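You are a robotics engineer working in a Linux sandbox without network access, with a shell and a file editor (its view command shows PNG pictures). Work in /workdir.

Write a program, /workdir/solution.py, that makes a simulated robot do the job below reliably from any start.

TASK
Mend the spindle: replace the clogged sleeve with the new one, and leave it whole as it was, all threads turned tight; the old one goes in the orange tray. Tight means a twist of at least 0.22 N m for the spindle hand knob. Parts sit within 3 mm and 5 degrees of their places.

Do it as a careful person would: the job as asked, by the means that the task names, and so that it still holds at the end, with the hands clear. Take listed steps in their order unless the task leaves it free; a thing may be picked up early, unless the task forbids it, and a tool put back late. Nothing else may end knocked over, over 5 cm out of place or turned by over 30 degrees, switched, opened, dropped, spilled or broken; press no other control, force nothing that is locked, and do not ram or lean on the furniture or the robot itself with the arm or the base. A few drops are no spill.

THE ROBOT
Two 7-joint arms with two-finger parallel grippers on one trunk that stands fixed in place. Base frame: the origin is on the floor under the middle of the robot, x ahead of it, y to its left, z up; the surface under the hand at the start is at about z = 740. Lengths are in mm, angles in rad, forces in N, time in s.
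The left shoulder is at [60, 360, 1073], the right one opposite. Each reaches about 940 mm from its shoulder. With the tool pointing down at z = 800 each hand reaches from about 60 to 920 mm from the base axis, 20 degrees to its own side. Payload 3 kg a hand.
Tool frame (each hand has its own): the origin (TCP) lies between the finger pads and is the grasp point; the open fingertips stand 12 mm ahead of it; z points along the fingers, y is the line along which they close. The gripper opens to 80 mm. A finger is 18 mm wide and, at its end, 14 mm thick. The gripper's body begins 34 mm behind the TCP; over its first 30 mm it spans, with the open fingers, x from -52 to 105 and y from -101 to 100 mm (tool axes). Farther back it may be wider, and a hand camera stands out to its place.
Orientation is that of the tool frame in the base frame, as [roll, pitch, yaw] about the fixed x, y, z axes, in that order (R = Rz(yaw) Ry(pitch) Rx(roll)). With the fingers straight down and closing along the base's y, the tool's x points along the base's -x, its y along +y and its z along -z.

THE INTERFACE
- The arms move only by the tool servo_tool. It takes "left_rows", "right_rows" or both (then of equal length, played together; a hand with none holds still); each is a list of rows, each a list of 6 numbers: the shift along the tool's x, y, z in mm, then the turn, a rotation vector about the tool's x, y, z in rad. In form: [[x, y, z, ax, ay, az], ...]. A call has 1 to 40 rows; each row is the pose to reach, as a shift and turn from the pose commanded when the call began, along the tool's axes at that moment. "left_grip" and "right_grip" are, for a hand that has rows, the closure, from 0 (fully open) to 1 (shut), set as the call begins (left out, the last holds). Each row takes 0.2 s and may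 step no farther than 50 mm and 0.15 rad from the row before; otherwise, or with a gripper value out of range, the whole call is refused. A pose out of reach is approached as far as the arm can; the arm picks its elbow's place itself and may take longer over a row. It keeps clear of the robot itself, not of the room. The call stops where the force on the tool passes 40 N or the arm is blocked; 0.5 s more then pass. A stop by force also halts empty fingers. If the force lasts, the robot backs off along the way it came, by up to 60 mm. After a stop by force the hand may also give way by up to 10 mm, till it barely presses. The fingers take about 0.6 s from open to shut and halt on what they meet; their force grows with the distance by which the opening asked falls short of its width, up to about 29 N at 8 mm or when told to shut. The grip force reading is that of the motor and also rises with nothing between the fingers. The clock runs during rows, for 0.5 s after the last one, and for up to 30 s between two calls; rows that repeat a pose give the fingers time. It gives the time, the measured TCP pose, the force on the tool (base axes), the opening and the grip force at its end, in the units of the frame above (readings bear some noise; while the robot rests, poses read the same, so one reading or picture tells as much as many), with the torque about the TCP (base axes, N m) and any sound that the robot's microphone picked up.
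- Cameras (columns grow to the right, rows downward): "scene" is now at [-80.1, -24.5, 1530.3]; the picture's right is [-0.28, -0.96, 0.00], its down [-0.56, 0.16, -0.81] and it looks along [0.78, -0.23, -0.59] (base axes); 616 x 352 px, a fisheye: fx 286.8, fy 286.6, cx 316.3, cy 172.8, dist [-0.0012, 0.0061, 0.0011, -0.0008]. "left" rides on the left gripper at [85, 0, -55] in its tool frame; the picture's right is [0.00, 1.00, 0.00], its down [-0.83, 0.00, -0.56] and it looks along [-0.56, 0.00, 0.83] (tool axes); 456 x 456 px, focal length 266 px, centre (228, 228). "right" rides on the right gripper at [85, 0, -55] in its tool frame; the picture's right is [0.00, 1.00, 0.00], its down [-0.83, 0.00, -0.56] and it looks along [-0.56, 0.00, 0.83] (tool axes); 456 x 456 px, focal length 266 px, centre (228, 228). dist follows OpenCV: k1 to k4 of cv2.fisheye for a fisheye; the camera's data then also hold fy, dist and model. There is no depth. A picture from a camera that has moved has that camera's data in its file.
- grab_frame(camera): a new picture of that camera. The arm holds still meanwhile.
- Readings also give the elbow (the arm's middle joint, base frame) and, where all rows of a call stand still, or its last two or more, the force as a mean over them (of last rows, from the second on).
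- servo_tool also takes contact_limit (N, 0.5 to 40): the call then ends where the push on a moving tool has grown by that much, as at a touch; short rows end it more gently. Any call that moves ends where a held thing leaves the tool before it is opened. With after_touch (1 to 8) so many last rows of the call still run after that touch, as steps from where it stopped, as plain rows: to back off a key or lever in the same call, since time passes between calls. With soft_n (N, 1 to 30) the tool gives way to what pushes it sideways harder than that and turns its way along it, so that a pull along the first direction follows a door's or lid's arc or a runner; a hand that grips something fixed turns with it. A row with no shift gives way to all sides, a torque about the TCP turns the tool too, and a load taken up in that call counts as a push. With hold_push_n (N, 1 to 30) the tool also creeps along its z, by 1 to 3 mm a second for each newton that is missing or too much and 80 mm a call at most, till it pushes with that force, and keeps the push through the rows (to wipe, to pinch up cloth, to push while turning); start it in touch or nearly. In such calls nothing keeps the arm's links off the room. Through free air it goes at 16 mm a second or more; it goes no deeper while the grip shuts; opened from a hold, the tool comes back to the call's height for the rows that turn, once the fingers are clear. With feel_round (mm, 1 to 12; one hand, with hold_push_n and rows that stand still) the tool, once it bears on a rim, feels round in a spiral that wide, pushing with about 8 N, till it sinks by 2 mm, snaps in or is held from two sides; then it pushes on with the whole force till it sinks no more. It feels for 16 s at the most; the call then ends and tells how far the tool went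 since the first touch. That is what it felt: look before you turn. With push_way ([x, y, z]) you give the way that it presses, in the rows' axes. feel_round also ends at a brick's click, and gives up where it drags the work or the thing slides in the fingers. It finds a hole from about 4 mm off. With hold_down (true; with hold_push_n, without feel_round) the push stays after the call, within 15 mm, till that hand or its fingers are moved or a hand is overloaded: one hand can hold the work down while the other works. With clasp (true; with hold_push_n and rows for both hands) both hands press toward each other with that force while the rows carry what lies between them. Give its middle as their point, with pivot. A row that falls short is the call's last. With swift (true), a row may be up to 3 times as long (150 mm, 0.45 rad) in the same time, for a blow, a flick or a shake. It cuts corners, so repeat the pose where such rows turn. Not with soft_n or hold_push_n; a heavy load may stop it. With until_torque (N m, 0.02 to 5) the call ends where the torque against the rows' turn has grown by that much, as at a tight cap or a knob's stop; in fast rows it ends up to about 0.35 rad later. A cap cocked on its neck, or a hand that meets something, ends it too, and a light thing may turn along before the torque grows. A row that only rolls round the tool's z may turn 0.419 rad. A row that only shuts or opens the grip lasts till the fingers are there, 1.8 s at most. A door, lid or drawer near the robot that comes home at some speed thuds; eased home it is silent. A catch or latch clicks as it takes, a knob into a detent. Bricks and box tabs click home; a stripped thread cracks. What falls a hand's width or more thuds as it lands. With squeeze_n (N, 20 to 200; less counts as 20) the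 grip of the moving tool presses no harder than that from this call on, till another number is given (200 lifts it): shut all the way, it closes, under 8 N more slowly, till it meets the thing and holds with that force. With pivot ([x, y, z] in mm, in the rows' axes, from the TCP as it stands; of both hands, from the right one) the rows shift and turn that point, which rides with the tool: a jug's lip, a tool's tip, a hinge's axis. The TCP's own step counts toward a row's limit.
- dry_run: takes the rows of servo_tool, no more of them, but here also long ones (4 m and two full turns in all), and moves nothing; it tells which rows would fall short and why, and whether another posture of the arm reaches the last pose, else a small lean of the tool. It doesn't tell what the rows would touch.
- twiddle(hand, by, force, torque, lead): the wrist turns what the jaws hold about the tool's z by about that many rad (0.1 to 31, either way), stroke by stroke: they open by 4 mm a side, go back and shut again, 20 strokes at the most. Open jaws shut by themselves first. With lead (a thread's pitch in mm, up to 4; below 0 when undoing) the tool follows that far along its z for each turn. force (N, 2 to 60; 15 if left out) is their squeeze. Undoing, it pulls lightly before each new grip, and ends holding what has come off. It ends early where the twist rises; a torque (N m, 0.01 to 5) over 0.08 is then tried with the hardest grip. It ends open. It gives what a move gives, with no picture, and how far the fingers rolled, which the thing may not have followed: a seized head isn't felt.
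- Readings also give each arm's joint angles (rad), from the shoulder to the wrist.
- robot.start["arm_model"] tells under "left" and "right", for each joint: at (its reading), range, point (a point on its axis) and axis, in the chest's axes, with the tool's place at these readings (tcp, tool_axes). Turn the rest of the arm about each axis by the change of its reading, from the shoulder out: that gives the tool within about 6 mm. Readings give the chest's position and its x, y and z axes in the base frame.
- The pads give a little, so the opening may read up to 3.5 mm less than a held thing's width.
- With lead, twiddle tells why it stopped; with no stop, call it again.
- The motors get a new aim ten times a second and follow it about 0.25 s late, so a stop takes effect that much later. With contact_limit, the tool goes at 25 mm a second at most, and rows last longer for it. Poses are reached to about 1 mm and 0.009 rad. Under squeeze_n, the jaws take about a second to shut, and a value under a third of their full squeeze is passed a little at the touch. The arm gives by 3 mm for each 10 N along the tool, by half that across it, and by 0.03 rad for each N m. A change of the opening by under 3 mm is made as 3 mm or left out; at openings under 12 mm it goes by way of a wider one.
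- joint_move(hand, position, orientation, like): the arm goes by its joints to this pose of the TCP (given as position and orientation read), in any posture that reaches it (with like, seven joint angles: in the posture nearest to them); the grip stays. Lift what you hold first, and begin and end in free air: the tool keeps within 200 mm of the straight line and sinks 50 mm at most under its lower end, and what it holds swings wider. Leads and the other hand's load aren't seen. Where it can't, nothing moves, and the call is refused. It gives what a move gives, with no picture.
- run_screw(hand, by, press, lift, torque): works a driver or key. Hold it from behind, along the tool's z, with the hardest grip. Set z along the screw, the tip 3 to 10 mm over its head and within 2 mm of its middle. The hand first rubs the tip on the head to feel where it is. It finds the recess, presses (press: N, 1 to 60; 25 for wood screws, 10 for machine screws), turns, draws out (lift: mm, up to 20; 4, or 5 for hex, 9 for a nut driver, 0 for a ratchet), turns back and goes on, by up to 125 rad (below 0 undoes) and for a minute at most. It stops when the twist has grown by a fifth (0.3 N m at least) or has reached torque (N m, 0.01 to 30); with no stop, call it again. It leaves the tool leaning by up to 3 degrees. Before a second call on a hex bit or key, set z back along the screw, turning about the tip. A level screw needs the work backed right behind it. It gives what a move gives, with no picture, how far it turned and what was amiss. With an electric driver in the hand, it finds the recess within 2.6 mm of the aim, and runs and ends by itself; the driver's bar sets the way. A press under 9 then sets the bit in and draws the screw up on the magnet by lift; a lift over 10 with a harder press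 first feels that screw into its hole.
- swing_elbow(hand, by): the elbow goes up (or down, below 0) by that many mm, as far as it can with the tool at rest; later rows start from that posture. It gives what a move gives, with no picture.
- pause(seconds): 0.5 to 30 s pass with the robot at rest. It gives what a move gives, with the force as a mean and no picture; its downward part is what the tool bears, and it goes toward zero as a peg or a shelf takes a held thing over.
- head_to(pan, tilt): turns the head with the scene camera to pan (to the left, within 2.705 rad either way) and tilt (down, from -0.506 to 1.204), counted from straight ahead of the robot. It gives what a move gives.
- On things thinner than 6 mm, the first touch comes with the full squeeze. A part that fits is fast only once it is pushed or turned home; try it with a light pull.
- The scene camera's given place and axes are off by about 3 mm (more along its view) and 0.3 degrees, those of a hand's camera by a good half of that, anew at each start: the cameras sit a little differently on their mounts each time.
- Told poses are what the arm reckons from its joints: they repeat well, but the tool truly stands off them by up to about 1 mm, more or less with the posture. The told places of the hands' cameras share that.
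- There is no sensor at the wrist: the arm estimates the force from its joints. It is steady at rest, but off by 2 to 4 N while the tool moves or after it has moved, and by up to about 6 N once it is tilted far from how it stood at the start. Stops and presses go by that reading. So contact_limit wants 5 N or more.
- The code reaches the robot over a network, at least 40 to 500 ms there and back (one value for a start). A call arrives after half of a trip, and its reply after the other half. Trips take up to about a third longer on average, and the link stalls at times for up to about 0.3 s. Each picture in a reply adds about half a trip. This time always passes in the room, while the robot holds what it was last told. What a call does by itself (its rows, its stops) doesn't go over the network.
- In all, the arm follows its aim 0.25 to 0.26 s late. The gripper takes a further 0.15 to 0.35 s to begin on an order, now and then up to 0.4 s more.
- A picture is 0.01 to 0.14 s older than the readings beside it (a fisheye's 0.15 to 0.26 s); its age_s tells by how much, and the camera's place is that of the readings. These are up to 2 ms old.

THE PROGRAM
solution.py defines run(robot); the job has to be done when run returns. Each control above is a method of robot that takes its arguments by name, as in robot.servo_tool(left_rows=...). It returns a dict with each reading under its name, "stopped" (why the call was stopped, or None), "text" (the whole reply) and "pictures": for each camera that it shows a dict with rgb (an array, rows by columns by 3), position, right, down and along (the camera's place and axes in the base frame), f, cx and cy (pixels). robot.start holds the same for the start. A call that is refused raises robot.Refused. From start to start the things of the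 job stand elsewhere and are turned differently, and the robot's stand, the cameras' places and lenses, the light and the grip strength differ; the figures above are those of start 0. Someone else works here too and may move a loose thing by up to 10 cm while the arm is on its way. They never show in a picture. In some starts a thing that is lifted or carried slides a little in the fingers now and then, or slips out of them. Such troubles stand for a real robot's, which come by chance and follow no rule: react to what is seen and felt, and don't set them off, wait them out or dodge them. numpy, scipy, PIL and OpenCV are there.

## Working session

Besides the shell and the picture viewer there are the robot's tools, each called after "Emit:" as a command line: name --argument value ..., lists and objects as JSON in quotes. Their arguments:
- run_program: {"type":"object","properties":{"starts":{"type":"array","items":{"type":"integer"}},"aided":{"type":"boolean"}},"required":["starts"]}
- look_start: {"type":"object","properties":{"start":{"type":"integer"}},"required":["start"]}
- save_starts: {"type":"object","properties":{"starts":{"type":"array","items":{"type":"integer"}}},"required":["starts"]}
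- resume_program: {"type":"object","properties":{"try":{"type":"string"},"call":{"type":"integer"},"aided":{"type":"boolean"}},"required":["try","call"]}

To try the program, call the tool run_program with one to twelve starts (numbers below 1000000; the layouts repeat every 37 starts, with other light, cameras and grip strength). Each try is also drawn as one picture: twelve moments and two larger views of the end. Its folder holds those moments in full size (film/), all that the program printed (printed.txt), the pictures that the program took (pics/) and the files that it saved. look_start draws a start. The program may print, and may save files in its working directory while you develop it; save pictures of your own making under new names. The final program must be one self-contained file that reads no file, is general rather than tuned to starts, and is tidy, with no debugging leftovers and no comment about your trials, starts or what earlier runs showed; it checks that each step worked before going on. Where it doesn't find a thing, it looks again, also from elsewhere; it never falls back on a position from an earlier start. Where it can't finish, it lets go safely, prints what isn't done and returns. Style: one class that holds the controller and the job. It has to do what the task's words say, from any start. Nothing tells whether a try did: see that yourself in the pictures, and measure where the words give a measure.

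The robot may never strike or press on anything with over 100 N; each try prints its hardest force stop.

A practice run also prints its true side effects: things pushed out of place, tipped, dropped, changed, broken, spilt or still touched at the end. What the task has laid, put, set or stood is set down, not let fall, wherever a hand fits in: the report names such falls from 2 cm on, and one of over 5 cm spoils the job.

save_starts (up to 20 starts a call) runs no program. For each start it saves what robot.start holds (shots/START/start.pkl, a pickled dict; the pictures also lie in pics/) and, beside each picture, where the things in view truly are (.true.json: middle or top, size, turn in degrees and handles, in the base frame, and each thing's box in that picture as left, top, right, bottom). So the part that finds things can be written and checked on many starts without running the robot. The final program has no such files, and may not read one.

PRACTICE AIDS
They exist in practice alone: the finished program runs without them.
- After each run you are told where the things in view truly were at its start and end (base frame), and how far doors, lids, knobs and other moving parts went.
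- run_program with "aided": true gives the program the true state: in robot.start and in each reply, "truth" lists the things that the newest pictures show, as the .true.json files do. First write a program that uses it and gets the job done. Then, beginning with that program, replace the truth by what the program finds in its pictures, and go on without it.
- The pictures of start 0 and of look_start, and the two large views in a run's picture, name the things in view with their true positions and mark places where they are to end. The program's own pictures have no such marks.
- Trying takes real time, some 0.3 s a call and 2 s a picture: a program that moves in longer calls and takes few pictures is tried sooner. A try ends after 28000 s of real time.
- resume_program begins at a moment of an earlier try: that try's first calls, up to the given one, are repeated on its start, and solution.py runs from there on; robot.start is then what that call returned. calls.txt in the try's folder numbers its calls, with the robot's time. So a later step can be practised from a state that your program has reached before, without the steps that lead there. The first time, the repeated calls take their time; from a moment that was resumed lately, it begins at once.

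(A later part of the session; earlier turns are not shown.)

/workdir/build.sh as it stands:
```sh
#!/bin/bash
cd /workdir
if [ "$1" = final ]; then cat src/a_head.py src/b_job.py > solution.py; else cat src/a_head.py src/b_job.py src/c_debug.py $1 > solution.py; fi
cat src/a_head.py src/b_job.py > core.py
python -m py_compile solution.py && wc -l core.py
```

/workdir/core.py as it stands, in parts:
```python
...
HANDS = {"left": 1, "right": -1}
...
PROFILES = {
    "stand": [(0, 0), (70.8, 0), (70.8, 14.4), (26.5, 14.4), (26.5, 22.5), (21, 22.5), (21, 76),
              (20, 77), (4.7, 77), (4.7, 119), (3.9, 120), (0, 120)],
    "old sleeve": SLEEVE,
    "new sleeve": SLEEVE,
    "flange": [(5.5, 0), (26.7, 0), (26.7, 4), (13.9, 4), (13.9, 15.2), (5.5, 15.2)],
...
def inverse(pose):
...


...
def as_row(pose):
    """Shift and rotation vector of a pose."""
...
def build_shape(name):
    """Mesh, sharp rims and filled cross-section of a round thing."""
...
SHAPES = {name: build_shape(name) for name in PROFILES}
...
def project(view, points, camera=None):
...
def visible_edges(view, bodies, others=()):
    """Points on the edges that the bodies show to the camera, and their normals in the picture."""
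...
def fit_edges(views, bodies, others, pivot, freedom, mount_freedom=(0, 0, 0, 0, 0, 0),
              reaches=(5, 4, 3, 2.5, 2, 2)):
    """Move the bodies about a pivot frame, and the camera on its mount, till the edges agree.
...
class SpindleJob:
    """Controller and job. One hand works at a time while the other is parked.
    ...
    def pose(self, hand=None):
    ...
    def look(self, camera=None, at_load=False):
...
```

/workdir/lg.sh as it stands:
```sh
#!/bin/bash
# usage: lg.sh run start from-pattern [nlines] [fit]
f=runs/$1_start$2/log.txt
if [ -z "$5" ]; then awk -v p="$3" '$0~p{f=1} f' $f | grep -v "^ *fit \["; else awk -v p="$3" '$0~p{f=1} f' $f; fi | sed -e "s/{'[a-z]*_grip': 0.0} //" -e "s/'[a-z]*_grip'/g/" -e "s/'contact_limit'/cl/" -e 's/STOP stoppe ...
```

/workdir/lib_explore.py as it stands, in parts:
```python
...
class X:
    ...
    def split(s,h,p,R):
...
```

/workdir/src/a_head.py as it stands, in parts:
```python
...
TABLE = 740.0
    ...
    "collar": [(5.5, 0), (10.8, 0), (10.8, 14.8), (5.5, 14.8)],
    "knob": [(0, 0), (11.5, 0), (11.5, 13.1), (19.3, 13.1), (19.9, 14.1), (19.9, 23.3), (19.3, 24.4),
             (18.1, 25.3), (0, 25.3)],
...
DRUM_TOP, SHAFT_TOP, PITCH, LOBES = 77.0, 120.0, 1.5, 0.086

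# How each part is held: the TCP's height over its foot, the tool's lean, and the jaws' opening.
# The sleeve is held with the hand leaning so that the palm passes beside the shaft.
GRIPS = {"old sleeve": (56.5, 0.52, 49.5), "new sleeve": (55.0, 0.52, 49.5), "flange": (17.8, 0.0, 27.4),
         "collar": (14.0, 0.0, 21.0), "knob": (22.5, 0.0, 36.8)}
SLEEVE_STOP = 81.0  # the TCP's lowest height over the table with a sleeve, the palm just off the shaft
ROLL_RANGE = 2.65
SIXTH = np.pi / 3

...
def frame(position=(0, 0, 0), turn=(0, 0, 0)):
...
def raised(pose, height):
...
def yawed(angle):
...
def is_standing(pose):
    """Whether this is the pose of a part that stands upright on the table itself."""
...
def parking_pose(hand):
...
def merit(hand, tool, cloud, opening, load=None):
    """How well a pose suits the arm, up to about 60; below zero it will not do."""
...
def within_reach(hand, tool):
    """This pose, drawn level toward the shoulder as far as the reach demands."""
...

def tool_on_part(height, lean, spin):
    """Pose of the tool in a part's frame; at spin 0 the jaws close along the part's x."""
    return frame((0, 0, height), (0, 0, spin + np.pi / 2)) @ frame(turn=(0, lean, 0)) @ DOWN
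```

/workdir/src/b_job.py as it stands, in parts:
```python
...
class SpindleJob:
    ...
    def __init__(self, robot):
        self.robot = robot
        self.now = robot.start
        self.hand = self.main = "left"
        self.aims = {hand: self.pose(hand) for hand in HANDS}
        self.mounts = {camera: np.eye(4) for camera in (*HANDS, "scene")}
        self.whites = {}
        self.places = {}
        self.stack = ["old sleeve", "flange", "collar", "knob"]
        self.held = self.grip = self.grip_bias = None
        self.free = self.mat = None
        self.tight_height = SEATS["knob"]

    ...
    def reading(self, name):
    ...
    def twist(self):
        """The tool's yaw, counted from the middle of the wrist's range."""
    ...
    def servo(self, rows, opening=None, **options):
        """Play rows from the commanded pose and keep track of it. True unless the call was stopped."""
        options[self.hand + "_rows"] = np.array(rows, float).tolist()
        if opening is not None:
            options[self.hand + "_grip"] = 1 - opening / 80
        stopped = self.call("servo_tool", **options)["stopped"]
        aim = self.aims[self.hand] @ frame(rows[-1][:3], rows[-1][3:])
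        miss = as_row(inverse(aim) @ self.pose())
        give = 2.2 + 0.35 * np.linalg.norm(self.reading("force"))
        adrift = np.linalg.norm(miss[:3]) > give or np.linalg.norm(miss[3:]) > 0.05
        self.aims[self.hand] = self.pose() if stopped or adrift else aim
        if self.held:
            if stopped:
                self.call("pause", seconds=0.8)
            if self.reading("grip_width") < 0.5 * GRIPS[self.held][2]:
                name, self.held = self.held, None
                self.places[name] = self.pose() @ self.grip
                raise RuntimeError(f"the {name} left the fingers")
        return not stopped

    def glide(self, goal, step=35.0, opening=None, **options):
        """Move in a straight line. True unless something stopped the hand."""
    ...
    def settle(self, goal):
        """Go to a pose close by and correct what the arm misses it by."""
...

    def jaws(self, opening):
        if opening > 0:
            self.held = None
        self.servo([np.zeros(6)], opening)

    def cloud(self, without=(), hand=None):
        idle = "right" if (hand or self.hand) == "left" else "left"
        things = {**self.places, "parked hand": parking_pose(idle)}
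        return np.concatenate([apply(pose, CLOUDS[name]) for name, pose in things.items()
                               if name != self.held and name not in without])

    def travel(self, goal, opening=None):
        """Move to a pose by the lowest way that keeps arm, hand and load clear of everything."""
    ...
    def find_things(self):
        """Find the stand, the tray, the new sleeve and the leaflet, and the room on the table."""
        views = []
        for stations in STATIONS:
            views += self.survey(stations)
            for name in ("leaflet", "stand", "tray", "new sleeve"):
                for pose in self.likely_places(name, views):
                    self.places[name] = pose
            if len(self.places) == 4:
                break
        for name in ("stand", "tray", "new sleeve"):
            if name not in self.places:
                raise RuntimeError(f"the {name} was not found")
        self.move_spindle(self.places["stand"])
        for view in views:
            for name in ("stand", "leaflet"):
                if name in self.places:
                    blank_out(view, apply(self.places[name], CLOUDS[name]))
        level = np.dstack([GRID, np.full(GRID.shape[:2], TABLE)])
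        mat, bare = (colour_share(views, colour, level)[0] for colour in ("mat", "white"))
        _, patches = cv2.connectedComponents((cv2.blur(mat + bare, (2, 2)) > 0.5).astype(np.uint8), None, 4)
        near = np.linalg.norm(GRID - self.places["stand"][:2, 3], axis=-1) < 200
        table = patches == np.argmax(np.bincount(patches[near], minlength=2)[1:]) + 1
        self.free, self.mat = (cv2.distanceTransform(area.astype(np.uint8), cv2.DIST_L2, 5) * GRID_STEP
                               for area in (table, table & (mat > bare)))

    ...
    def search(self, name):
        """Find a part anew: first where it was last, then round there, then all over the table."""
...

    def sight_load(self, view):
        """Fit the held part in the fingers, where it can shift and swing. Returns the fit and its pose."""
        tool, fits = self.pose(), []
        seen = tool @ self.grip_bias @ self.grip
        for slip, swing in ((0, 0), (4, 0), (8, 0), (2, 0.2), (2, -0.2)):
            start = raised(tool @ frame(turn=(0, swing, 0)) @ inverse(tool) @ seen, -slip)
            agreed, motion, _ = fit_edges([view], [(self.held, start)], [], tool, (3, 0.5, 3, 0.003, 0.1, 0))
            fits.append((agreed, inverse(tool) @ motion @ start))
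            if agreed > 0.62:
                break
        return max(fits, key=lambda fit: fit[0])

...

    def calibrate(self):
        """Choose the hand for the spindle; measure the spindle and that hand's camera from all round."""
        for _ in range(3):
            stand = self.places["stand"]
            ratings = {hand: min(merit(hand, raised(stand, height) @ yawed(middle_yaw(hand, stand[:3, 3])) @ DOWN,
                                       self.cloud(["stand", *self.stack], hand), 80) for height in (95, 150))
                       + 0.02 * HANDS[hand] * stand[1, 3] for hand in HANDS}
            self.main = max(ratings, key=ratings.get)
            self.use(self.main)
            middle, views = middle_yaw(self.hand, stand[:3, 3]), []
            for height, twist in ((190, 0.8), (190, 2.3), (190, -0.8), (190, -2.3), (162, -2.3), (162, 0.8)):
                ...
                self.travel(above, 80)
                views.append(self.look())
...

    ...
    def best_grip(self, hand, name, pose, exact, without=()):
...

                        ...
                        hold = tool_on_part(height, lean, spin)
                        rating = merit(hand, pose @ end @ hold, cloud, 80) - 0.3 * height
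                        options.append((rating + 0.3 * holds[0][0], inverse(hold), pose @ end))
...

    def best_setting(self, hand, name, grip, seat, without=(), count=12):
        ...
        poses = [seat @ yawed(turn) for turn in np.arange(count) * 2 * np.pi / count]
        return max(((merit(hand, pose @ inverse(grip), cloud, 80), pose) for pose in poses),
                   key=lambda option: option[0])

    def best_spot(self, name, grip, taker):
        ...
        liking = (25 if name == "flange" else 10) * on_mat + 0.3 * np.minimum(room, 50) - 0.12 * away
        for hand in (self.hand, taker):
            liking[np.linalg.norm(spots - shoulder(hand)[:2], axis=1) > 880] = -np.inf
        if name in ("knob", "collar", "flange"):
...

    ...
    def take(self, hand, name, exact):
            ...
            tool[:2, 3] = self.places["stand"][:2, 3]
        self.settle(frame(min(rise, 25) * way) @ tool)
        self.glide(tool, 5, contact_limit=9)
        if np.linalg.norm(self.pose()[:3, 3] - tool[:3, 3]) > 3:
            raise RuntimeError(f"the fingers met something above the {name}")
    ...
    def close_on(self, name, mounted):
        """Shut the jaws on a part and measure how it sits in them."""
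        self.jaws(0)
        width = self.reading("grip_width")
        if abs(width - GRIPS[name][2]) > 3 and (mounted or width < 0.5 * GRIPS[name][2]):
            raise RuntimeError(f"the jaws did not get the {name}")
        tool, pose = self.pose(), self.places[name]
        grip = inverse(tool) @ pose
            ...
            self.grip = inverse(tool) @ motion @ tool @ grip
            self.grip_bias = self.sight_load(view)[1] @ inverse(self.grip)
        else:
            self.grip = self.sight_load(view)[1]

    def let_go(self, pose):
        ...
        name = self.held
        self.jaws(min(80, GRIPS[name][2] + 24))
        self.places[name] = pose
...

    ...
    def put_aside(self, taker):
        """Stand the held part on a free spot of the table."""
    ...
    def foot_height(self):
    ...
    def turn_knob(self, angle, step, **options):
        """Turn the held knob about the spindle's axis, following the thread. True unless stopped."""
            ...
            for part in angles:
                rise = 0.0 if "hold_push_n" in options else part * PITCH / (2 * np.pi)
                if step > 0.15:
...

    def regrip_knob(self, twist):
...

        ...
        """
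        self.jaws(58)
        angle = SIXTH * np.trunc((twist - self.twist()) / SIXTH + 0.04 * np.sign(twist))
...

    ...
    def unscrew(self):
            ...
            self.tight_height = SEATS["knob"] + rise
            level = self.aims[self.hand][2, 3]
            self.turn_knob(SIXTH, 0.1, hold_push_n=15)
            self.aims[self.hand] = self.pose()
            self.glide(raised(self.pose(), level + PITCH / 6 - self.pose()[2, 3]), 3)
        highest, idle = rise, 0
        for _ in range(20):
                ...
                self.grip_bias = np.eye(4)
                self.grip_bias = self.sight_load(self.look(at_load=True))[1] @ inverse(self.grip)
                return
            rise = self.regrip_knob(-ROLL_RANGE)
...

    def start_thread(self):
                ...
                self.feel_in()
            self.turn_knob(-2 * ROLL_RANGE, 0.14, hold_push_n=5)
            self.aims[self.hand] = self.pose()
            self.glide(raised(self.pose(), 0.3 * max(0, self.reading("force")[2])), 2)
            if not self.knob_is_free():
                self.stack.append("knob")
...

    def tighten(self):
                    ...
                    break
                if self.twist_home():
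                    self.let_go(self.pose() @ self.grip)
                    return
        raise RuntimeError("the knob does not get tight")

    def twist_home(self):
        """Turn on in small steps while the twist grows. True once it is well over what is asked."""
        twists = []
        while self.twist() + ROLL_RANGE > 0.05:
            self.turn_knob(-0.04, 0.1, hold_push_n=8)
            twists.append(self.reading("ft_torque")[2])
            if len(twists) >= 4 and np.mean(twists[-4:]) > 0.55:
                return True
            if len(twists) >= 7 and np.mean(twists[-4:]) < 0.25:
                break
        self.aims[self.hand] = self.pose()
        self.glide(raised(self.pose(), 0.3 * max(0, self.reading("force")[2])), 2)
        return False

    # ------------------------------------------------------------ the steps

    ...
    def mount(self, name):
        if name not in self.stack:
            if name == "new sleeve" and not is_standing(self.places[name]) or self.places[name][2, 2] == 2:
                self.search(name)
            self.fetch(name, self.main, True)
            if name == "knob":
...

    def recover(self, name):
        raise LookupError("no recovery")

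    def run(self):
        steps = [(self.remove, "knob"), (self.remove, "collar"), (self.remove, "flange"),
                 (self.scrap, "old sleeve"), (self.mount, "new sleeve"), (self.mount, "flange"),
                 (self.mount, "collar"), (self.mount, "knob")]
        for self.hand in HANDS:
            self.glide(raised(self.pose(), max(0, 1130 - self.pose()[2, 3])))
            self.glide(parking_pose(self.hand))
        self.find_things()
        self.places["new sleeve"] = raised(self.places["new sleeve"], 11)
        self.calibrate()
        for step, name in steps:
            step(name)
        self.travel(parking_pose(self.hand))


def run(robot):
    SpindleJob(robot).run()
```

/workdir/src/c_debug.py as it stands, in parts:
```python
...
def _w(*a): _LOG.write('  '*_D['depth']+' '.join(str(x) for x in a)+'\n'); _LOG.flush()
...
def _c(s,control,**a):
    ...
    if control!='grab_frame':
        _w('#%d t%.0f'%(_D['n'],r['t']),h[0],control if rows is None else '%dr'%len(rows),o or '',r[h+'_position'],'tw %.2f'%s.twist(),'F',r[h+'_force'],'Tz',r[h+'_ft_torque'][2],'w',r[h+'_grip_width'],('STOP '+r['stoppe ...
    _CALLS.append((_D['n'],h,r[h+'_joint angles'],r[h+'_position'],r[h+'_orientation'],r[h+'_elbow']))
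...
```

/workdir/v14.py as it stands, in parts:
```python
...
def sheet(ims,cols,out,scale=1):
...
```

```bash
cd /workdir && cat > rv.py <<'E'
import sys,glob,json,pickle,numpy as np,cv2
from PIL import Image
import core
from core import *
from v14 import sheet
np.set_printoptions(precision=2,suppress=True,linewidth=200)
TN={'stand':'sanding spindle stand','old sleeve':'clogged sleeve','new sleeve':'new sleeve','flange':'top flange','collar':'brass spacing collar','knob':'spindle hand knob','tray':'orange tray','leaflet':'spindle leaflet'}
class Fake:
    Refused=KeyError
    def __init__(s,st,pic): s.start=st; s.pic=pic
    def grab_frame(s,camera): return {'pictures':{camera:s.pic}}
def load(run,start):
    d=f'runs/{run}_start{start}'
    L=pickle.load(open(d+'/log.pkl','rb'))
    files=sorted([f for f in glob.glob(d+'/pics/*.png') if not f.split('/')[-1].startswith('000')],key=lambda f:int(f.split('/')[-1].split('_')[0]))
    assert len(files)==len(L['views']),(len(files),len(L['views']))
    for v,f in zip(L['views'],files): v['file']=f; v['tag']=f'{run}/{start}#{v["n"]}'
    return {v['n']:v for v in L['views']}
def job_of(v):
    j=json.load(open(v['file'][:-3]+'json')); pic=dict(j); pic['rgb']=np.array(Image.open(v['file']).convert('RGB'))
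    st={}
    for h in HANDS:
        st[h+'_position']=v['tool'][:3,3]; st[h+'_orientation']=Rotation.from_matrix(v['tool'][:3,:3]).as_euler('xyz'); st[h+'_grip_width']=v['w']
    J=SpindleJob(Fake(st,pic)); J.hand=v['cam'] if v['cam'] in HANDS else 'left'
    J.mounts[v['cam']]=v['mount']; J.whites[v['cam']]=v['white']; J.places=dict(v['places']); J.stack=list(v['stack']); J.held=v['held']; J.grip=v['grip']; J.grip_bias=v['bias']
    return J,J.look(v['cam'],v['at_load'])
def overlay(view,bodies,others=(),k=2,size=220,centre=None):
    P,N=visible_edges(view,bodies,others); uv=project(view,P)
    im=(255*(np.clip(view['image'],0,255)/255)**0.7*(0.6+0.4*view['open'][...,None])).astype(np.uint8)
    im=cv2.resize(im,None,fx=k,fy=k,interpolation=cv2.INTER_CUBIC)
    for u in uv: cv2.circle(im,tuple(np.round((u+0.5)*k-0.5).astype(int)),1,(255,0,255),-1)
    c=(uv.min(0)+uv.max(0))/2 if len(uv) else np.array([228,228])
    c=np.clip(c.astype(int),size//2,np.array(view['open'].shape[::-1])-size//2)
    return im[(c[1]-size//2)*k:(c[1]+size//2)*k,(c[0]-size//2)*k:(c[0]+size//2)*k]
E
cat runs/017_start1/pics/0[3-4]*_right.json | head -30 | tr -d '\n ' | cut -c1-400; echo
python - <<'E'
from rv import *
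ims=[]
for s,ns in ((1,(42,116,118,122)),(2,(46,113,115,120))):
    V=load('017',s)
    for n in ns:
        J,view=job_of(V[n]); ims.append(overlay(view,[(J.held,J.pose()@J.grip)],k=2,size=160))
sheet(ims,4,'pics/a.png')
E
```

```text
{"position":[878.9,-21.0,985.9],"right":[0.3389,-0.9408,-0.0018],"down":[-0.7798,-0.2819,0.559],"along":[-0.5264,-0.1881,-0.8292],"f":266.4,"cx":228.0,"cy":228.0,"age_s":0.043}{"position":[721.0,-81.2,984.9],"right":[-0.3708,0.9287,0.0021],"down":[0.7676,0.3052,0.5637],"along":[0.5228,0.2106,-0.826],"f":266.4,"cx":228.0,"cy":228.0,"age_s":0.034}{"position":[763.0,26.0,985.0],"right":[0.9005,0.4348
```

View /workdir/pics/a.png

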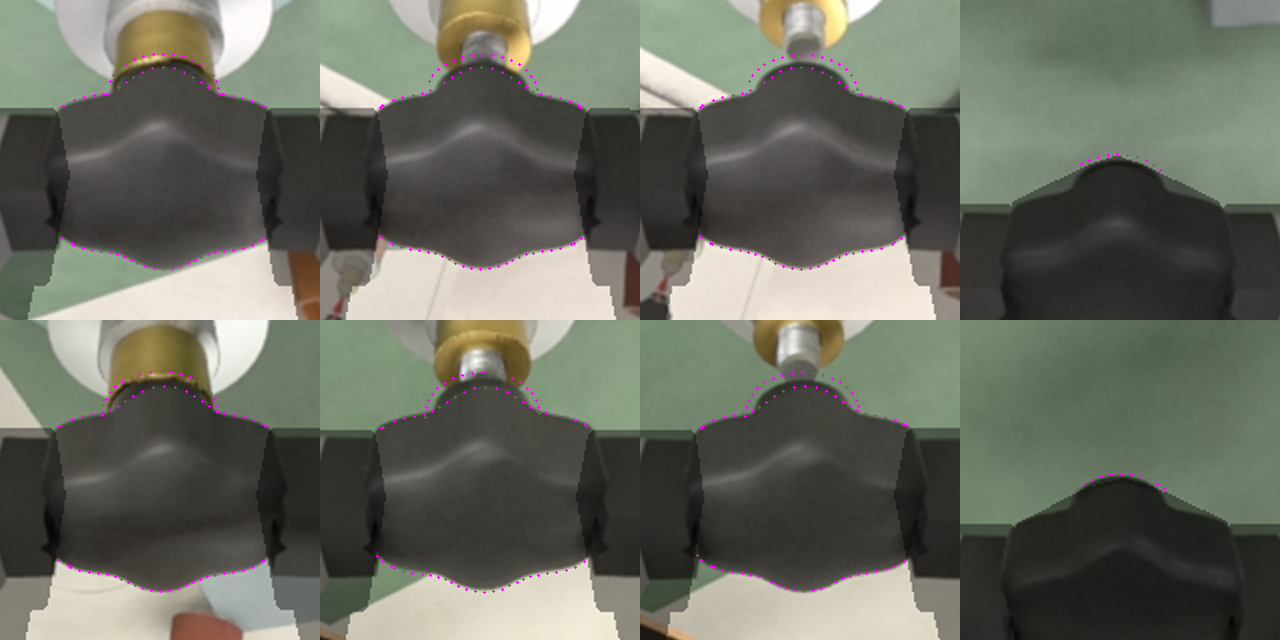

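```bash
cd /workdir && cat > t9.py <<'E'
from rv import *
items=[]
for s in (1,2,45,73):
    V=load('017',s)
    first=True
    for n,v in V.items():
        if v['held']=='knob' and v['at_load'] and 'knob' in v['truth'] or (v['held']=='knob' and v['at_load']):
            t=v['truth'].get(TN['knob'])
            if t and t['centre'][2]>866 and not t.get('tilt'):
                J,view=job_of(v); items.append((v['tag'],view,J.pose(),J.grip))
print([i[0] for i in items])
for r in (9.0,9.4,9.8,10.2):
  for z0 in (-1,0,1):
    PROFILES['knob']=[(0,z0),(r,z0),(r,13.1),(19.3,13.1),(19.9,14.1),(19.9,23.3),(19.3,24.4),(18.1,25.3),(0,25.3)]
    SHAPES['knob']=build_shape('knob')
    out=[]
    for tag,view,tool,grip in items:
        q,m,_=fit_edges([view],[('knob',tool@grip)],[],tool,(3,.5,3,.003,.1,0))
        out.append([q,*as_row(inverse(tool)@m@tool)[[0,2,4]]*[1,1,57.3]])
    out=np.array(out); print(r,z0,out.mean(0),out.std(0))
E
python t9.py
```

```text
['017/1#116', '017/1#118', '017/2#113', '017/2#115', '017/45#109', '017/45#111']
9.0 -1 [ 0.71 -0.28  0.11  0.27] [0.01 0.3  0.17 0.13]
9.0 0 [ 0.7   0.96 -0.9   2.08] [0.01 0.3  0.21 0.1 ]
9.0 1 [ 0.62  1.79 -1.55  3.17] [0.01 0.85 0.88 1.53]
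9.4 -1 [ 0.72 -0.82  0.54 -0.47] [0.01 0.33 0.17 0.13]
9.4 0 [ 0.74  0.34 -0.39  1.13] [0.01 0.3  0.19 0.08]
9.4 1 [ 0.68  1.5  -1.32  2.8 ] [0.02 0.23 0.2  0.16]
9.8 -1 [ 0.71 -1.44  1.04 -1.36] [0.01 0.31 0.16 0.13]
9.8 0 [ 0.75 -0.38  0.19  0.11] [0.01 0.29 0.18 0.08]
9.8 1 [ 0.72  0.76 -0.71  1.69] [0.01 0.25 0.23 0.13]
10.2 -1 [ 0.68 -2.14  1.61 -2.41] [0.01 0.28 0.19 0.13]
10.2 0 [ 0.73 -1.08  0.76 -0.86] [0.01 0.3  0.19 0.11]
10.2 1 [ 0.72  0.11 -0.19  0.75] [0.02 0.25 0.22 0.13]
```

```bash
cd /workdir && python - <<'E'
a=open('src/a_head.py').read()
a=a.replace('"knob": [(0, 0), (11.5, 0), (11.5, 13.1),','"knob": [(0, 0), (9.7, 0), (9.7, 13.1),')
a=a.replace('''# How each part is held: the TCP's height over its foot, the tool's lean, and the jaws' opening.
# The sleeve is held with the hand leaning so that the palm passes beside the shaft.
GRIPS = {"old sleeve": (56.5, 0.52, 49.5), "new sleeve": (55.0, 0.52, 49.5), "flange": (17.8, 0.0, 27.4),
         "collar": (14.0, 0.0, 21.0), "knob": (22.5, 0.0, 36.8)}
SLEEVE_STOP = 81.0  # the TCP's lowest height over the table with a sleeve, the palm just off the shaft
''','''# How each part is held: the TCP's height over its foot, the tool's lean, and the jaws' opening.
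# The sleeve is held with the hand leaning so that the palm passes beside the shaft.
GRIPS = {"old sleeve": (58.0, 0.58, 49.5), "new sleeve": (56.0, 0.58, 49.5), "flange": (17.8, 0.0, 27.0),
         "collar": (14.0, 0.0, 21.0), "knob": (22.5, 0.0, 36.8)}
SLEEVE_STOP = 83.0  # the TCP's lowest height over the table with a sleeve, the palm just off the shaft
SLEEVE_PINCH = 46.0  # the opening asked on a sleeve: a full grip would crush the card
''')
a=a.replace('''def tool_on_part(height, lean, spin):''','''def wide_for(name):
    """The jaws' opening with which a part is approached and left."""
    return GRIPS[name][2] + 24


def tool_on_part(height, lean, spin):''')
open('src/a_head.py','w').write(a)

s=open('src/b_job.py').read()
def rep(old,new,cnt=1):
    global s
    assert s.count(old)>=1,old
    if cnt==1: assert s.count(old)==1,(s.count(old),old)
    s=s.replace(old,new)
def block(start,end,new):
    global s
    i=s.index(start); j=s.index(end,i)
    s=s[:i]+new+s[j:]
rep("        self.held = self.grip = self.grip_bias = None\n","        self.held = self.grip = self.grip_bias = None\n        self.least_width = self.pressed = 0.0\n")
rep("give = 2.2 + 0.35 * np.linalg.norm(self.reading(\"force\"))","give = 2.2 + 0.35 * np.linalg.norm(self.reading(\"force\")) + self.pressed")
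rep('''if self.reading("grip_width") < 0.5 * GRIPS[self.held][2]:''','''if self.reading("grip_width") < self.least_width:''')
block("    def jaws(self, opening):","    def cloud(",'''    def open_jaws(self, opening):
        self.held = None
        self.servo([np.zeros(6)], opening)

    def shut_jaws(self, name, exact=True):
        """Grip a part: a sleeve lightly, anything else with the full force."""
        asked, squeeze = (SLEEVE_PINCH, 20) if "sleeve" in name else (0.0, 200)
        self.servo([np.zeros(6)], asked, squeeze_n=squeeze)
        width = self.reading("grip_width")
        self.least_width = (asked + min(width, GRIPS[name][2])) / 2
        if width < asked + 1 or exact and not -4.5 < width - GRIPS[name][2] < 3:
            raise RuntimeError(f"the jaws did not get the {name}")

    def press(self, depth):
        """Aim this far below the held part's place, so that the yielding arm bears down on it."""
        change, self.pressed = depth - self.pressed, max(depth, self.pressed)
        self.glide(raised(self.aims[self.hand], -change), 4)
        self.pressed = depth

''')
block("    def sight_load(self, view):","    def calibrate(",'''    def sight_load(self, view, loose=False):
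        """Fit the held part in the fingers. Returns the fit and the part's pose in the tool.

        It may have sunk; that it has also swung is believed only if this fits clearly better.
        """
        tool, fits = self.pose(), []
        seen = tool @ self.grip_bias @ self.grip
        level = frame(tool[:3, 3]) @ yawed(np.arctan2(tool[1, 1], tool[0, 1]) - np.pi / 2)
        for sunk, swing in [(0, None), (4, None), (8, None), (0, 0), (3, 0.15), (3, -0.15), (3, 0.3), (3, -0.3)]:
            start = raised(level @ frame(turn=(0, swing or 0, 0)) @ inverse(level) @ seen, -sunk)
            stiff = swing is None and not loose
            freedom = (0.15, 0.3, 3, 0.002, 0.002, 0) if stiff else (2, 1, 3, 0.003, 0.1, 0)
            agreed, motion, _ = fit_edges([view], [(self.held, start)], [], level, freedom)
            fits.append((agreed + 0.06 * stiff - 0.003 * sunk, inverse(tool) @ motion @ start))
            if agreed > 0.66:
                break
        return max(fits, key=lambda fit: fit[0])

    def check_load(self):
        """Look whether the held part has slid in the fingers and allow for it. True if it has."""
        agreed, seen = self.sight_load(self.look(at_load=True))
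        if agreed < 0.35:
            raise RuntimeError(f"the {self.held} does not sit in the fingers as it should")
        grip = inverse(self.grip_bias) @ seen
        change = as_row(inverse(self.grip) @ grip)
        slid = np.linalg.norm(change[:3]) > 1.0 or np.linalg.norm(change[3:]) > 0.035
        if slid:
            self.grip = grip
        return slid

''')
rep("rating = merit(hand, pose @ end @ hold, cloud, 80) - 0.3 * height","rating = merit(hand, pose @ end @ hold, cloud, wide_for(name)) - 0.3 * height")
rep("cloud, 80), pose) for pose in poses)","cloud, wide_for(name)), pose) for pose in poses)")
rep("        for hand in (self.hand, taker):\n","        liking += 2 * np.minimum(self.free[tuple(cells.T)] - radius - 30, 0)\n        for hand in (self.hand, taker):\n")
rep("        self.settle(frame(min(rise, 25) * way) @ tool)\n        self.glide(tool, 5, contact_limit=9)\n",
    "        self.glide(frame(min(rise, 25) * way) @ tool, 12, wide_for(name))\n        self.glide(tool, 5, contact_limit=9)\n")
rep('''        self.jaws(0)
        width = self.reading("grip_width")
        if abs(width - GRIPS[name][2]) > 3 and (mounted or width < 0.5 * GRIPS[name][2]):
            raise RuntimeError(f"the jaws did not get the {name}")
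''','''        self.shut_jaws(name, mounted or is_standing(self.places[name]))
''')
rep("self.grip_bias = self.sight_load(view)[1] @ inverse(self.grip)","self.grip_bias = self.sight_load(view, True)[1] @ inverse(self.grip)")
rep("            self.grip = self.sight_load(view)[1]\n","            self.grip = self.sight_load(view, True)[1]\n")
rep("self.jaws(min(80, GRIPS[name][2] + 24))","self.open_jaws(wide_for(name))")
rep("self.jaws(58)",'self.open_jaws(wide_for("knob"))')
rep('''        self.jaws(0)
        if abs(self.reading("grip_width") - GRIPS["knob"][2]) > 3:
            raise RuntimeError("the jaws did not get the knob")
''','''        self.shut_jaws("knob")
''')
rep('''rise = 0.0 if "hold_push_n" in options else part * PITCH / (2 * np.pi)''','''rise = part * PITCH / (2 * np.pi)''')
rep('''            level = self.aims[self.hand][2, 3]
            self.turn_knob(SIXTH, 0.1, hold_push_n=15)
            self.aims[self.hand] = self.pose()
            self.glide(raised(self.pose(), level + PITCH / 6 - self.pose()[2, 3]), 3)
''','''            self.press(8)
            self.turn_knob(SIXTH, 0.1)
            self.press(0)
''')
rep("self.sight_load(self.look(at_load=True))[1] @ inverse(self.grip)\n                return","self.sight_load(self.look(at_load=True), True)[1] @ inverse(self.grip)\n                return")
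rep('''            self.turn_knob(-2 * ROLL_RANGE, 0.14, hold_push_n=5)
            self.aims[self.hand] = self.pose()
            self.glide(raised(self.pose(), 0.3 * max(0, self.reading("force")[2])), 2)
''','''            self.press(3)
            self.turn_knob(-2 * ROLL_RANGE, 0.14)
            self.press(0)
''')
block("    def twist_home(self):","    # ------------------------------------------------------------ the steps",'''    def twist_home(self):
        """Turn on in small steps while the twist grows. True once it is well over what is asked."""
        twists = []
        self.press(7)
        while self.twist() + ROLL_RANGE > 0.05:
            self.turn_knob(-0.04, 0.1)
            twists.append(self.reading("ft_torque")[2])
            if len(twists) >= 4 and np.mean(twists[-4:]) > 0.55:
                return True
            if len(twists) >= 7 and np.mean(twists[-4:]) < 0.25:
                break
        self.press(0)
        return False

''')
rep('''                if self.twist_home():
                    self.let_go''','''                if self.twist_home():
                    self.press(0)
                    self.let_go''')
rep('''            if name == "new sleeve" and not is_standing(self.places[name]) or self.places[name][2, 2] == 2:
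                self.search(name)
''','')
block("    def recover(self, name):","def run(robot):",'''    def recover(self, name):
        """Free the hand, then see anew where the spindle is, what is on it and where the part is."""
        self.press(0)
        if self.held and self.held not in self.stack:
            self.glide(within_reach(self.hand, raised(self.pose(), max(0, SHAFT_TOP + 15 - self.foot_height())
                                                      if self.near_spindle() else 20)), 8)
            self.put_aside(self.hand)
        self.open_jaws(max(self.reading("grip_width"), wide_for(name)))
        self.glide(within_reach(self.hand, raised(self.pose(), max(0, TABLE + 160 - self.pose()[2, 3]))), 15)
        if name not in self.stack:
            self.search(name)

    def near_spindle(self):
        return np.linalg.norm((self.pose() @ self.grip)[:2, 3] - self.places["stand"][:2, 3]) < 60

    def attempt(self, step, name):
        for _ in range(4):
            try:
                return step(name)
            except RuntimeError as trouble:
                print(f"Trying again: {trouble}.")
                self.recover(name)
        raise LookupError(f"the {name} could not be dealt with")

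    def run(self):
        steps = [(self.remove, "knob"), (self.remove, "collar"), (self.remove, "flange"),
                 (self.scrap, "old sleeve"), (self.mount, "new sleeve"), (self.mount, "flange"),
                 (self.mount, "collar"), (self.mount, "knob")]
        for self.hand in HANDS:
            self.glide(raised(self.pose(), max(0, 1130 - self.pose()[2, 3])))
            self.glide(parking_pose(self.hand))
        self.find_things()
        self.calibrate()
        self.search("new sleeve")
        for step, name in steps:
            self.attempt(step, name)
        self.travel(parking_pose(self.hand))


''')
rep('for name in ("stand", "tray", "new sleeve"):\n            if name not in','for name in ("stand", "tray"):\n            if name not in')
open('src/b_job.py','w').write(s)
d=open('src/c_debug.py').read()
d=d.replace("'jaws',","'open_jaws','shut_jaws','near_spindle','attempt',")
d=d.replace("'w',r[h+'_grip_width'],","'w',r[h+'_grip_width'],r[h+'_finger_force'],")
open('src/c_debug.py','w').write(d)
E
cat > src/x2.py <<'E'

_th=SpindleJob.twist_home
def _th2(self):
    def tr():
        self.look(); T={t['name']:t for t in self.now['truth']}
        return T['spindle hand knob']['yaw'],T['sanding spindle stand']['yaw']
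    ok=_th(self)
    if ok:
        _w('XX ok',tr())
        self.press(14)
        while self.twist()+ROLL_RANGE>0.05 and _D.setdefault('k',0)<22:
            _D['k']+=1
            self.turn_knob(-0.04,0.1)
            _w('XX',self.reading('ft_torque')[2],self.reading('force')[2],self.reading('grip_width'),tr() if _D['k']%2==0 else '')
    return ok
SpindleJob.twist_home=_th2
E
./build.sh src/x2.py
```

```text
1444 core.py
```

Emit:
run_program --starts '[2,1,45,73,10,28]' --aided true

```text
start 2: the program ran to its end; ended at 662 s after 401 calls; force stops 0; side effects: none; picture: runs/019_start2/film.png
truly, at the start (base frame, mm): sanding spindle stand middle [592.0, -48.0, 800.0], turned -140.0 degrees; new sleeve middle [674.0, 287.0, 773.0], turned 124.0 degrees; top flange middle [592.0, -48.0, 827.0], turned -140.0 degrees; brass spacing collar middle [592.0, -48.0, 842.0], turned -140.0 degrees; spindle hand knob middle [592.0, -48.0, 863.0], turned -140.0 degrees; clogged sleeve middle [592.0, -48.0, 791.0], turned -140.0 degrees; scrap tray top [604.0, -359.0, 744.0], turned -75.0 degrees; orange tray middle [604.0, -359.0, 757.0], turned -75.0 degrees; sleeve board middle [600.0, 240.0, 745.0], turned -90.0 degrees
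truly, at the end (base frame, mm): sanding spindle stand middle [592.0, -48.0, 800.0], turned -140.0 degrees; new sleeve middle [592.0, -48.0, 791.0], turned 109.0 degrees; top flange middle [592.0, -48.0, 827.0], turned -127.0 degrees; brass spacing collar middle [592.0, -48.0, 842.0], turned -165.0 degrees; spindle hand knob middle [592.0, -48.0, 867.0], turned -47.0 degrees; clogged sleeve middle [601.0, -360.0, 771.0], turned -161.0 degrees; scrap tray top [604.0, -359.0, 744.0], turned -75.0 degrees; spindle leaflet middle [833.0, -135.0, 873.0], turned -87.0 degrees; sleeve board middle [600.0, 240.0, 745.0], turned -90.0 degrees; orange tray middle [604.0, -359.0, 757.0], turned -75.0 degrees
Trying again: the spindle is not as it was.
Trying again: the spindle is not as it was.
Trying again: the spindle is not as it was.
Trying again: the spindle is not as it was.
FAILED LookupError('the knob could not be dealt with')
cpu 16

start 1: the program ran to its end; ended at 390 s after 260 calls; force stops 0; side effects: sleeve worn is still touched; picture: runs/019_start1/film.png
truly, at the start (base frame, mm): sanding spindle stand middle [801.0, -53.0, 800.0], turned 87.0 degrees; new sleeve middle [680.0, -293.0, 775.0], turned 20.0 degrees; top flange middle [801.0, -53.0, 827.0], turned 87.0 degrees; brass spacing collar middle [801.0, -53.0, 842.0], turned 87.0 degrees; spindle hand knob middle [801.0, -53.0, 863.0], turned 87.0 degrees; clogged sleeve middle [801.0, -53.0, 791.0], turned 87.0 degrees; scrap tray top [817.0, 285.0, 744.0], turned 80.0 degrees; spindle leaflet middle [540.0, 26.0, 873.0], turned 91.0 degrees; sleeve board middle [748.0, -268.0, 745.0], turned 94.0 degrees; blue cloth middle [427.0, 408.0, 759.0], its own corners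 [[473.0, 361.0, 741.0], [516.0, 432.0, 759.0], [334.0, 451.0, 741.0], [337.0, 307.0, 741.0]], 27% lying open; orange tray middle [817.0, 285.0, 757.0], turned 80.0 degrees
truly, at the end (base frame, mm): sanding spindle stand middle [802.0, -54.0, 800.0], turned 87.0 degrees; new sleeve middle [680.0, -293.0, 775.0], turned 20.0 degrees; top flange middle [801.0, -380.0, 747.0], turned 172.0 degrees; spindle hand knob middle [750.0, -161.0, 753.0], turned 120.0 degrees; clogged sleeve middle [711.0, 80.0, 768.0], turned -4.0 degrees; scrap tray top [817.0, 285.0, 744.0], turned 80.0 degrees; spindle leaflet middle [540.0, 26.0, 873.0], turned 91.0 degrees; orange tray middle [817.0, 285.0, 757.0], turned 80.0 degrees; sleeve board middle [748.0, -268.0, 745.0], turned 94.0 degrees; blue cloth middle [427.0, 408.0, 759.0], its own corners [[473.0, 361.0, 741.0], [516.0, 432.0, 759.0], [334.0, 451.0, 741.0], [337.0, 307.0, 741.0]], 27% lying open
Trying again: the old sleeve is not where it was.
Trying again: the old sleeve is not where it was.
Trying again: the tray is not where it was.
FAILED RuntimeError('something is in the way of the old sleeve')
cpu 20

start 45: the program ran to its end; ended at 843 s after 482 calls; force stops 1, the hardest at 40 N; side effects: none; picture: runs/019_start45/film.png
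truly, at the start (base frame, mm): sanding spindle stand middle [703.0, 72.0, 800.0], turned 74.0 degrees; new sleeve middle [677.0, -170.0, 778.0], turned 89.0 degrees; top flange middle [703.0, 72.0, 827.0], turned 74.0 degrees; brass spacing collar middle [703.0, 72.0, 842.0], turned 74.0 degrees; spindle hand knob middle [703.0, 72.0, 863.0], turned 74.0 degrees; clogged sleeve middle [703.0, 72.0, 791.0], turned 74.0 degrees; scrap tray top [701.0, 329.0, 744.0], turned 114.0 degrees; spindle leaflet middle [436.0, 147.0, 873.0], turned 102.0 degrees; orange tray middle [701.0, 329.0, 757.0], turned 114.0 degrees; blue cloth middle [377.0, 508.0, 759.0], its own corners [[423.0, 461.0, 741.0], [466.0, 532.0, 759.0], [284.0, 551.0, 741.0], [287.0, 407.0, 741.0]], 27% lying open; sleeve board middle [677.0, -170.0, 745.0], turned 89.0 degrees
truly, at the end (base frame, mm): sanding spindle stand middle [703.0, 72.0, 800.0], turned 74.0 degrees; new sleeve middle [703.0, 72.0, 791.0], turned -136.0 degrees; top flange middle [703.0, 72.0, 827.0], turned 83.0 degrees; spindle hand knob middle [809.0, 159.0, 753.0], turned 60.0 degrees; clogged sleeve middle [705.0, 334.0, 771.0], turned 114.0 degrees; scrap tray top [701.0, 329.0, 744.0], turned 114.0 degrees; orange tray middle [701.0, 329.0, 757.0], turned 114.0 degrees; spindle leaflet middle [436.0, 147.0, 873.0], turned 102.0 degrees; sleeve board middle [677.0, -170.0, 745.0], turned 89.0 degrees
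Trying again: the spindle is not as it was.
Trying again: the spindle is not as it was.
Trying again: the spindle is not as it was.
Trying again: the knob is not where it was.
Trying again: the spindle is not as it was.
FAILED LookupError('the knob could not be dealt with')
cpu 29

start 73: the program ran to its end; ended at 623 s after 475 calls; force stops 0; side effects: none; picture: runs/019_start73/film.png
truly, at the start (base frame, mm): sanding spindle stand middle [630.0, 76.0, 800.0], turned -89.0 degrees; new sleeve middle [700.0, 240.0, 778.0], turned -90.0 degrees; top flange middle [630.0, 76.0, 827.0], turned -89.0 degrees; brass spacing collar middle [630.0, 76.0, 842.0], turned -89.0 degrees; spindle hand knob middle [630.0, 76.0, 863.0], turned -89.0 degrees; clogged sleeve middle [630.0, 76.0, 791.0], turned -89.0 degrees; scrap tray top [645.0, -289.0, 744.0], turned -101.0 degrees; sleeve board middle [700.0, 240.0, 745.0], turned -90.0 degrees; orange tray middle [645.0, -289.0, 757.0], turned -101.0 degrees
truly, at the end (base frame, mm): sanding spindle stand middle [630.0, 76.0, 800.0], turned -89.0 degrees; new sleeve middle [629.0, 76.0, 791.0], turned -45.0 degrees; top flange middle [630.0, 76.0, 827.0], turned -143.0 degrees; brass spacing collar middle [629.0, 76.0, 842.0], turned -75.0 degrees; spindle hand knob middle [630.0, 76.0, 869.0], turned -135.0 degrees; clogged sleeve middle [647.0, -294.0, 771.0], turned 109.0 degrees; scrap tray top [645.0, -289.0, 744.0], turned -101.0 degrees; sleeve board middle [700.0, 240.0, 745.0], turned -90.0 degrees; spindle leaflet middle [900.0, 15.0, 873.0], turned -86.0 degrees; orange tray middle [645.0, -289.0, 757.0], turned -101.0 degrees
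Trying again: the flange sticks on the way down.
Trying again: the flange sticks on the way down.
Trying again: the knob is not on the shaft.
Trying again: the spindle is not as it was.
Trying again: the spindle is not as it was.
Trying again: the spindle is not as it was.
FAILED LookupError('the knob could not be dealt with')
cpu 21

start 10: the program ran to its end; ended at 563 s after 390 calls; force stops 0; side effects: none; picture: runs/019_start10/film.png
truly, at the start (base frame, mm): sanding spindle stand middle [465.0, -10.0, 800.0], turned -131.0 degrees; new sleeve middle [673.0, 268.0, 774.0], turned 37.0 degrees; top flange middle [465.0, -10.0, 827.0], turned -131.0 degrees; brass spacing collar middle [465.0, -10.0, 842.0], turned -131.0 degrees; spindle hand knob middle [465.0, -10.0, 863.0], turned -131.0 degrees; clogged sleeve middle [465.0, -10.0, 791.0], turned -131.0 degrees; scrap tray top [557.0, -356.0, 744.0], turned -120.0 degrees; sleeve board middle [606.0, 224.0, 745.0], turned -92.0 degrees; orange tray middle [557.0, -356.0, 757.0], turned -120.0 degrees; spindle leaflet middle [865.0, 26.0, 873.0], turned -78.0 degrees
truly, at the end (base frame, mm): sanding spindle stand middle [465.0, -10.0, 800.0], turned -131.0 degrees; new sleeve middle [465.0, -11.0, 791.0], turned -38.0 degrees; top flange middle [465.0, -11.0, 827.0], turned -90.0 degrees; brass spacing collar middle [465.0, -10.0, 842.0], turned -89.0 degrees; spindle hand knob middle [411.0, -140.0, 753.0], turned -60.0 degrees; clogged sleeve middle [560.0, -360.0, 771.0], turned -156.0 degrees; scrap tray top [557.0, -356.0, 744.0], turned -120.0 degrees; orange tray middle [557.0, -356.0, 757.0], turned -120.0 degrees
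Trying again: the collar left the fingers.
Trying again: the flange is not where it was.
Trying again: the flange sticks on the way down.
Trying again: the collar cannot be reached.
FAILED RuntimeError('the arm fell short')
cpu 19

start 28: the program ran to its end; ended at 622 s after 463 calls; force stops 0; side effects: none; picture: runs/019_start28/film.png
truly, at the start (base frame, mm): sanding spindle stand middle [791.0, 30.0, 800.0], turned 103.0 degrees; new sleeve middle [680.0, -148.0, 775.0], turned -169.0 degrees; top flange middle [791.0, 30.0, 827.0], turned 103.0 degrees; brass spacing collar middle [791.0, 30.0, 842.0], turned 103.0 degrees; spindle hand knob middle [791.0, 30.0, 863.0], turned 103.0 degrees; clogged sleeve middle [791.0, 30.0, 791.0], turned 103.0 degrees; scrap tray top [762.0, 410.0, 744.0], turned 79.0 degrees; spindle leaflet middle [538.0, 172.0, 873.0], turned 94.0 degrees; sleeve board middle [748.0, -133.0, 745.0], turned 93.0 degrees
truly, at the end (base frame, mm): sanding spindle stand middle [797.0, 36.0, 800.0], turned 93.0 degrees; new sleeve middle [797.0, 36.0, 791.0], turned 151.0 degrees; top flange middle [797.0, 36.0, 827.0], turned 97.0 degrees; brass spacing collar middle [797.0, 36.0, 842.0], turned 111.0 degrees; spindle hand knob middle [797.0, 36.0, 863.0], turned -113.0 degrees; clogged sleeve middle [766.0, 414.0, 771.0], turned 140.0 degrees; blue cloth middle [427.0, 558.0, 759.0], its own corners [[473.0, 511.0, 741.0], [516.0, 582.0, 759.0], [334.0, 601.0, 741.0], [337.0, 457.0, 741.0]], 27% lying open
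cpu 20
```

```bash
cd /workdir; W=150 ./lg.sh 019 28 "> twist_home" 140 | grep -v -E "look|turn_knob" | cut -c1-130 | awk '!/^#/ || NR<45' | head -75
```

```text
> twist_home 
> press 7 
#420 t590 l 2r  [791.8, 31.2, 871.9] tw 0.19 F [-0.4, 1.2, 8.3] Tz 0.26 w 36.7 34.0  
#421 t590 l 1r  [791.9, 31.2, 871.9] tw 0.17 F [-3.6, 2.6, 9.8] Tz 0.87 w 36.7 33.6  
#422 t591 l 1r  [791.9, 31.2, 871.8] tw 0.14 F [-2.2, 2.4, 8.7] Tz 0.81 w 36.7 34.2  
#423 t592 l 1r  [791.9, 31.1, 871.8] tw 0.10 F [-1.6, -0.3, 9.9] Tz 0.81 w 36.8 34.0  
#424 t593 l 1r  [791.9, 31.1, 871.8] tw 0.06 F [-2.7, 2.0, 8.0] Tz 0.96 w 36.8 34.1  
< twist_home True
XX ok (-95.0, 102.0)
> press 14 
#426 t594 l 2r  [791.9, 31.1, 871.7] tw 0.05 F [-9.6, 4.6, 20.2] Tz 0.58 w 36.8 34.0  
#427 t595 l 1r  [792.0, 31.0, 871.6] tw 0.03 F [-8.5, 3.9, 19.1] Tz 1.01 w 37.0 34.5  
XX 1.01 19.1 37.0 
#428 t595 l 1r  [792.0, 31.0, 871.5] tw -0.01 F [-7.0, 3.7, 20.4] Tz 1.1 w 37.0 34.8  
XX 1.1 20.4 37.0 (-98.0, 102.0)
#430 t596 l 1r  [792.2, 30.6, 871.1] tw -0.05 F [-7.9, 3.6, 21.3] Tz 1.15 w 37.5 34.1  
XX 1.15 21.3 37.5 
#431 t597 l 1r  [792.2, 30.5, 871.0] tw -0.09 F [-4.6, 0.3, 19.2] Tz 1.12 w 37.7 33.8  
XX 1.12 19.2 37.7 (-100.0, 102.0)
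#433 t598 l 1r  [792.3, 30.2, 870.6] tw -0.13 F [-5.5, 1.5, 18.3] Tz 1.32 w 38.4 34.1  
XX 1.32 18.3 38.4 
#434 t599 l 1r  [792.6, 29.7, 870.0] tw -0.17 F [-3.7, 0.4, 19.0] Tz 1.12 w 38.8 34.2  
XX 1.12 19.0 38.8 (-101.0, 102.0)
#436 t600 l 1r  [792.6, 29.2, 869.8] tw -0.21 F [-2.0, -1.2, 17.2] Tz 1.26 w 39.3 33.7  
XX 1.26 17.2 39.3 
#437 t600 l 1r  [792.5, 28.8, 869.5] tw -0.25 F [-0.7, -1.0, 17.7] Tz 1.25 w 39.9 34.8  
XX 1.25 17.7 39.9 (-102.0, 101.0)
#439 t601 l 1r  [792.5, 28.1, 869.2] tw -0.29 F [0.4, -4.3, 15.7] Tz 1.4 w 40.5 34.2  
XX 1.4 15.7 40.5 
#440 t602 l 1r  [792.6, 28.6, 868.8] tw -0.34 F [-10.9, 2.4, 17.2] Tz 0.84 w 40.9 34.7  
XX 0.84 17.2 40.9 (-103.0, 101.0)
#442 t603 l 1r  [793.0, 29.3, 868.7] tw -0.37 F [-8.5, 2.2, 18.4] Tz 0.94 w 41.2 33.7  
XX 0.94 18.4 41.2 
#443 t604 l 1r  [795.2, 32.2, 868.6] tw -0.44 F [-8.1, 6.8, 17.0] Tz 0.22 w 41.2 33.8  
XX 0.22 17.0 41.2 (-107.0, 97.0)
#445 t605 l 1r  [795.7, 32.7, 868.6] tw -0.46 F [-5.0, 7.6, 16.4] Tz 0.92 w 41.2 34.0  
XX 0.92 16.4 41.2 
#446 t606 l 1r  [796.3, 33.1, 868.6] tw -0.50 F [-6.8, 8.1, 18.6] Tz 0.52 w 41.3 33.7  
XX 0.52 18.6 41.3 (-109.0, 95.0)
#448 t606 l 1r  [796.5, 33.2, 868.6] tw -0.54 F [-7.7, 8.0, 18.3] Tz 1.08 w 41.4 34.1  
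XX 1.08 18.3 41.4 
#449 t607 l 1r  [796.6, 33.6, 868.6] tw -0.58 F [-3.1, 6.0, 14.6] Tz 0.98 w 41.9 34.1  
XX 0.98 14.6 41.9 (-111.0, 94.0)
#451 t608 l 1r  [796.3, 33.8, 868.5] tw -0.61 F [0.7, 7.7, 15.3] Tz 1.11 w 42.0 34.2  
XX 1.11 15.3 42.0 
XX 1.0 16.2 42.3 (-111.0, 94.0)
XX 1.04 13.7 42.4 
XX 1.06 13.9 42.4 (-112.0, 94.0)
XX 0.93 14.9 42.4 
XX 0.52 14.6 42.0 (-112.0, 94.0)
> press 0 
> let_go T[794.3  30.8 845.7][-0.  0.  1.] 
> travel T[ 400.  540. 1130.][ 0.  0. -1.] 
```

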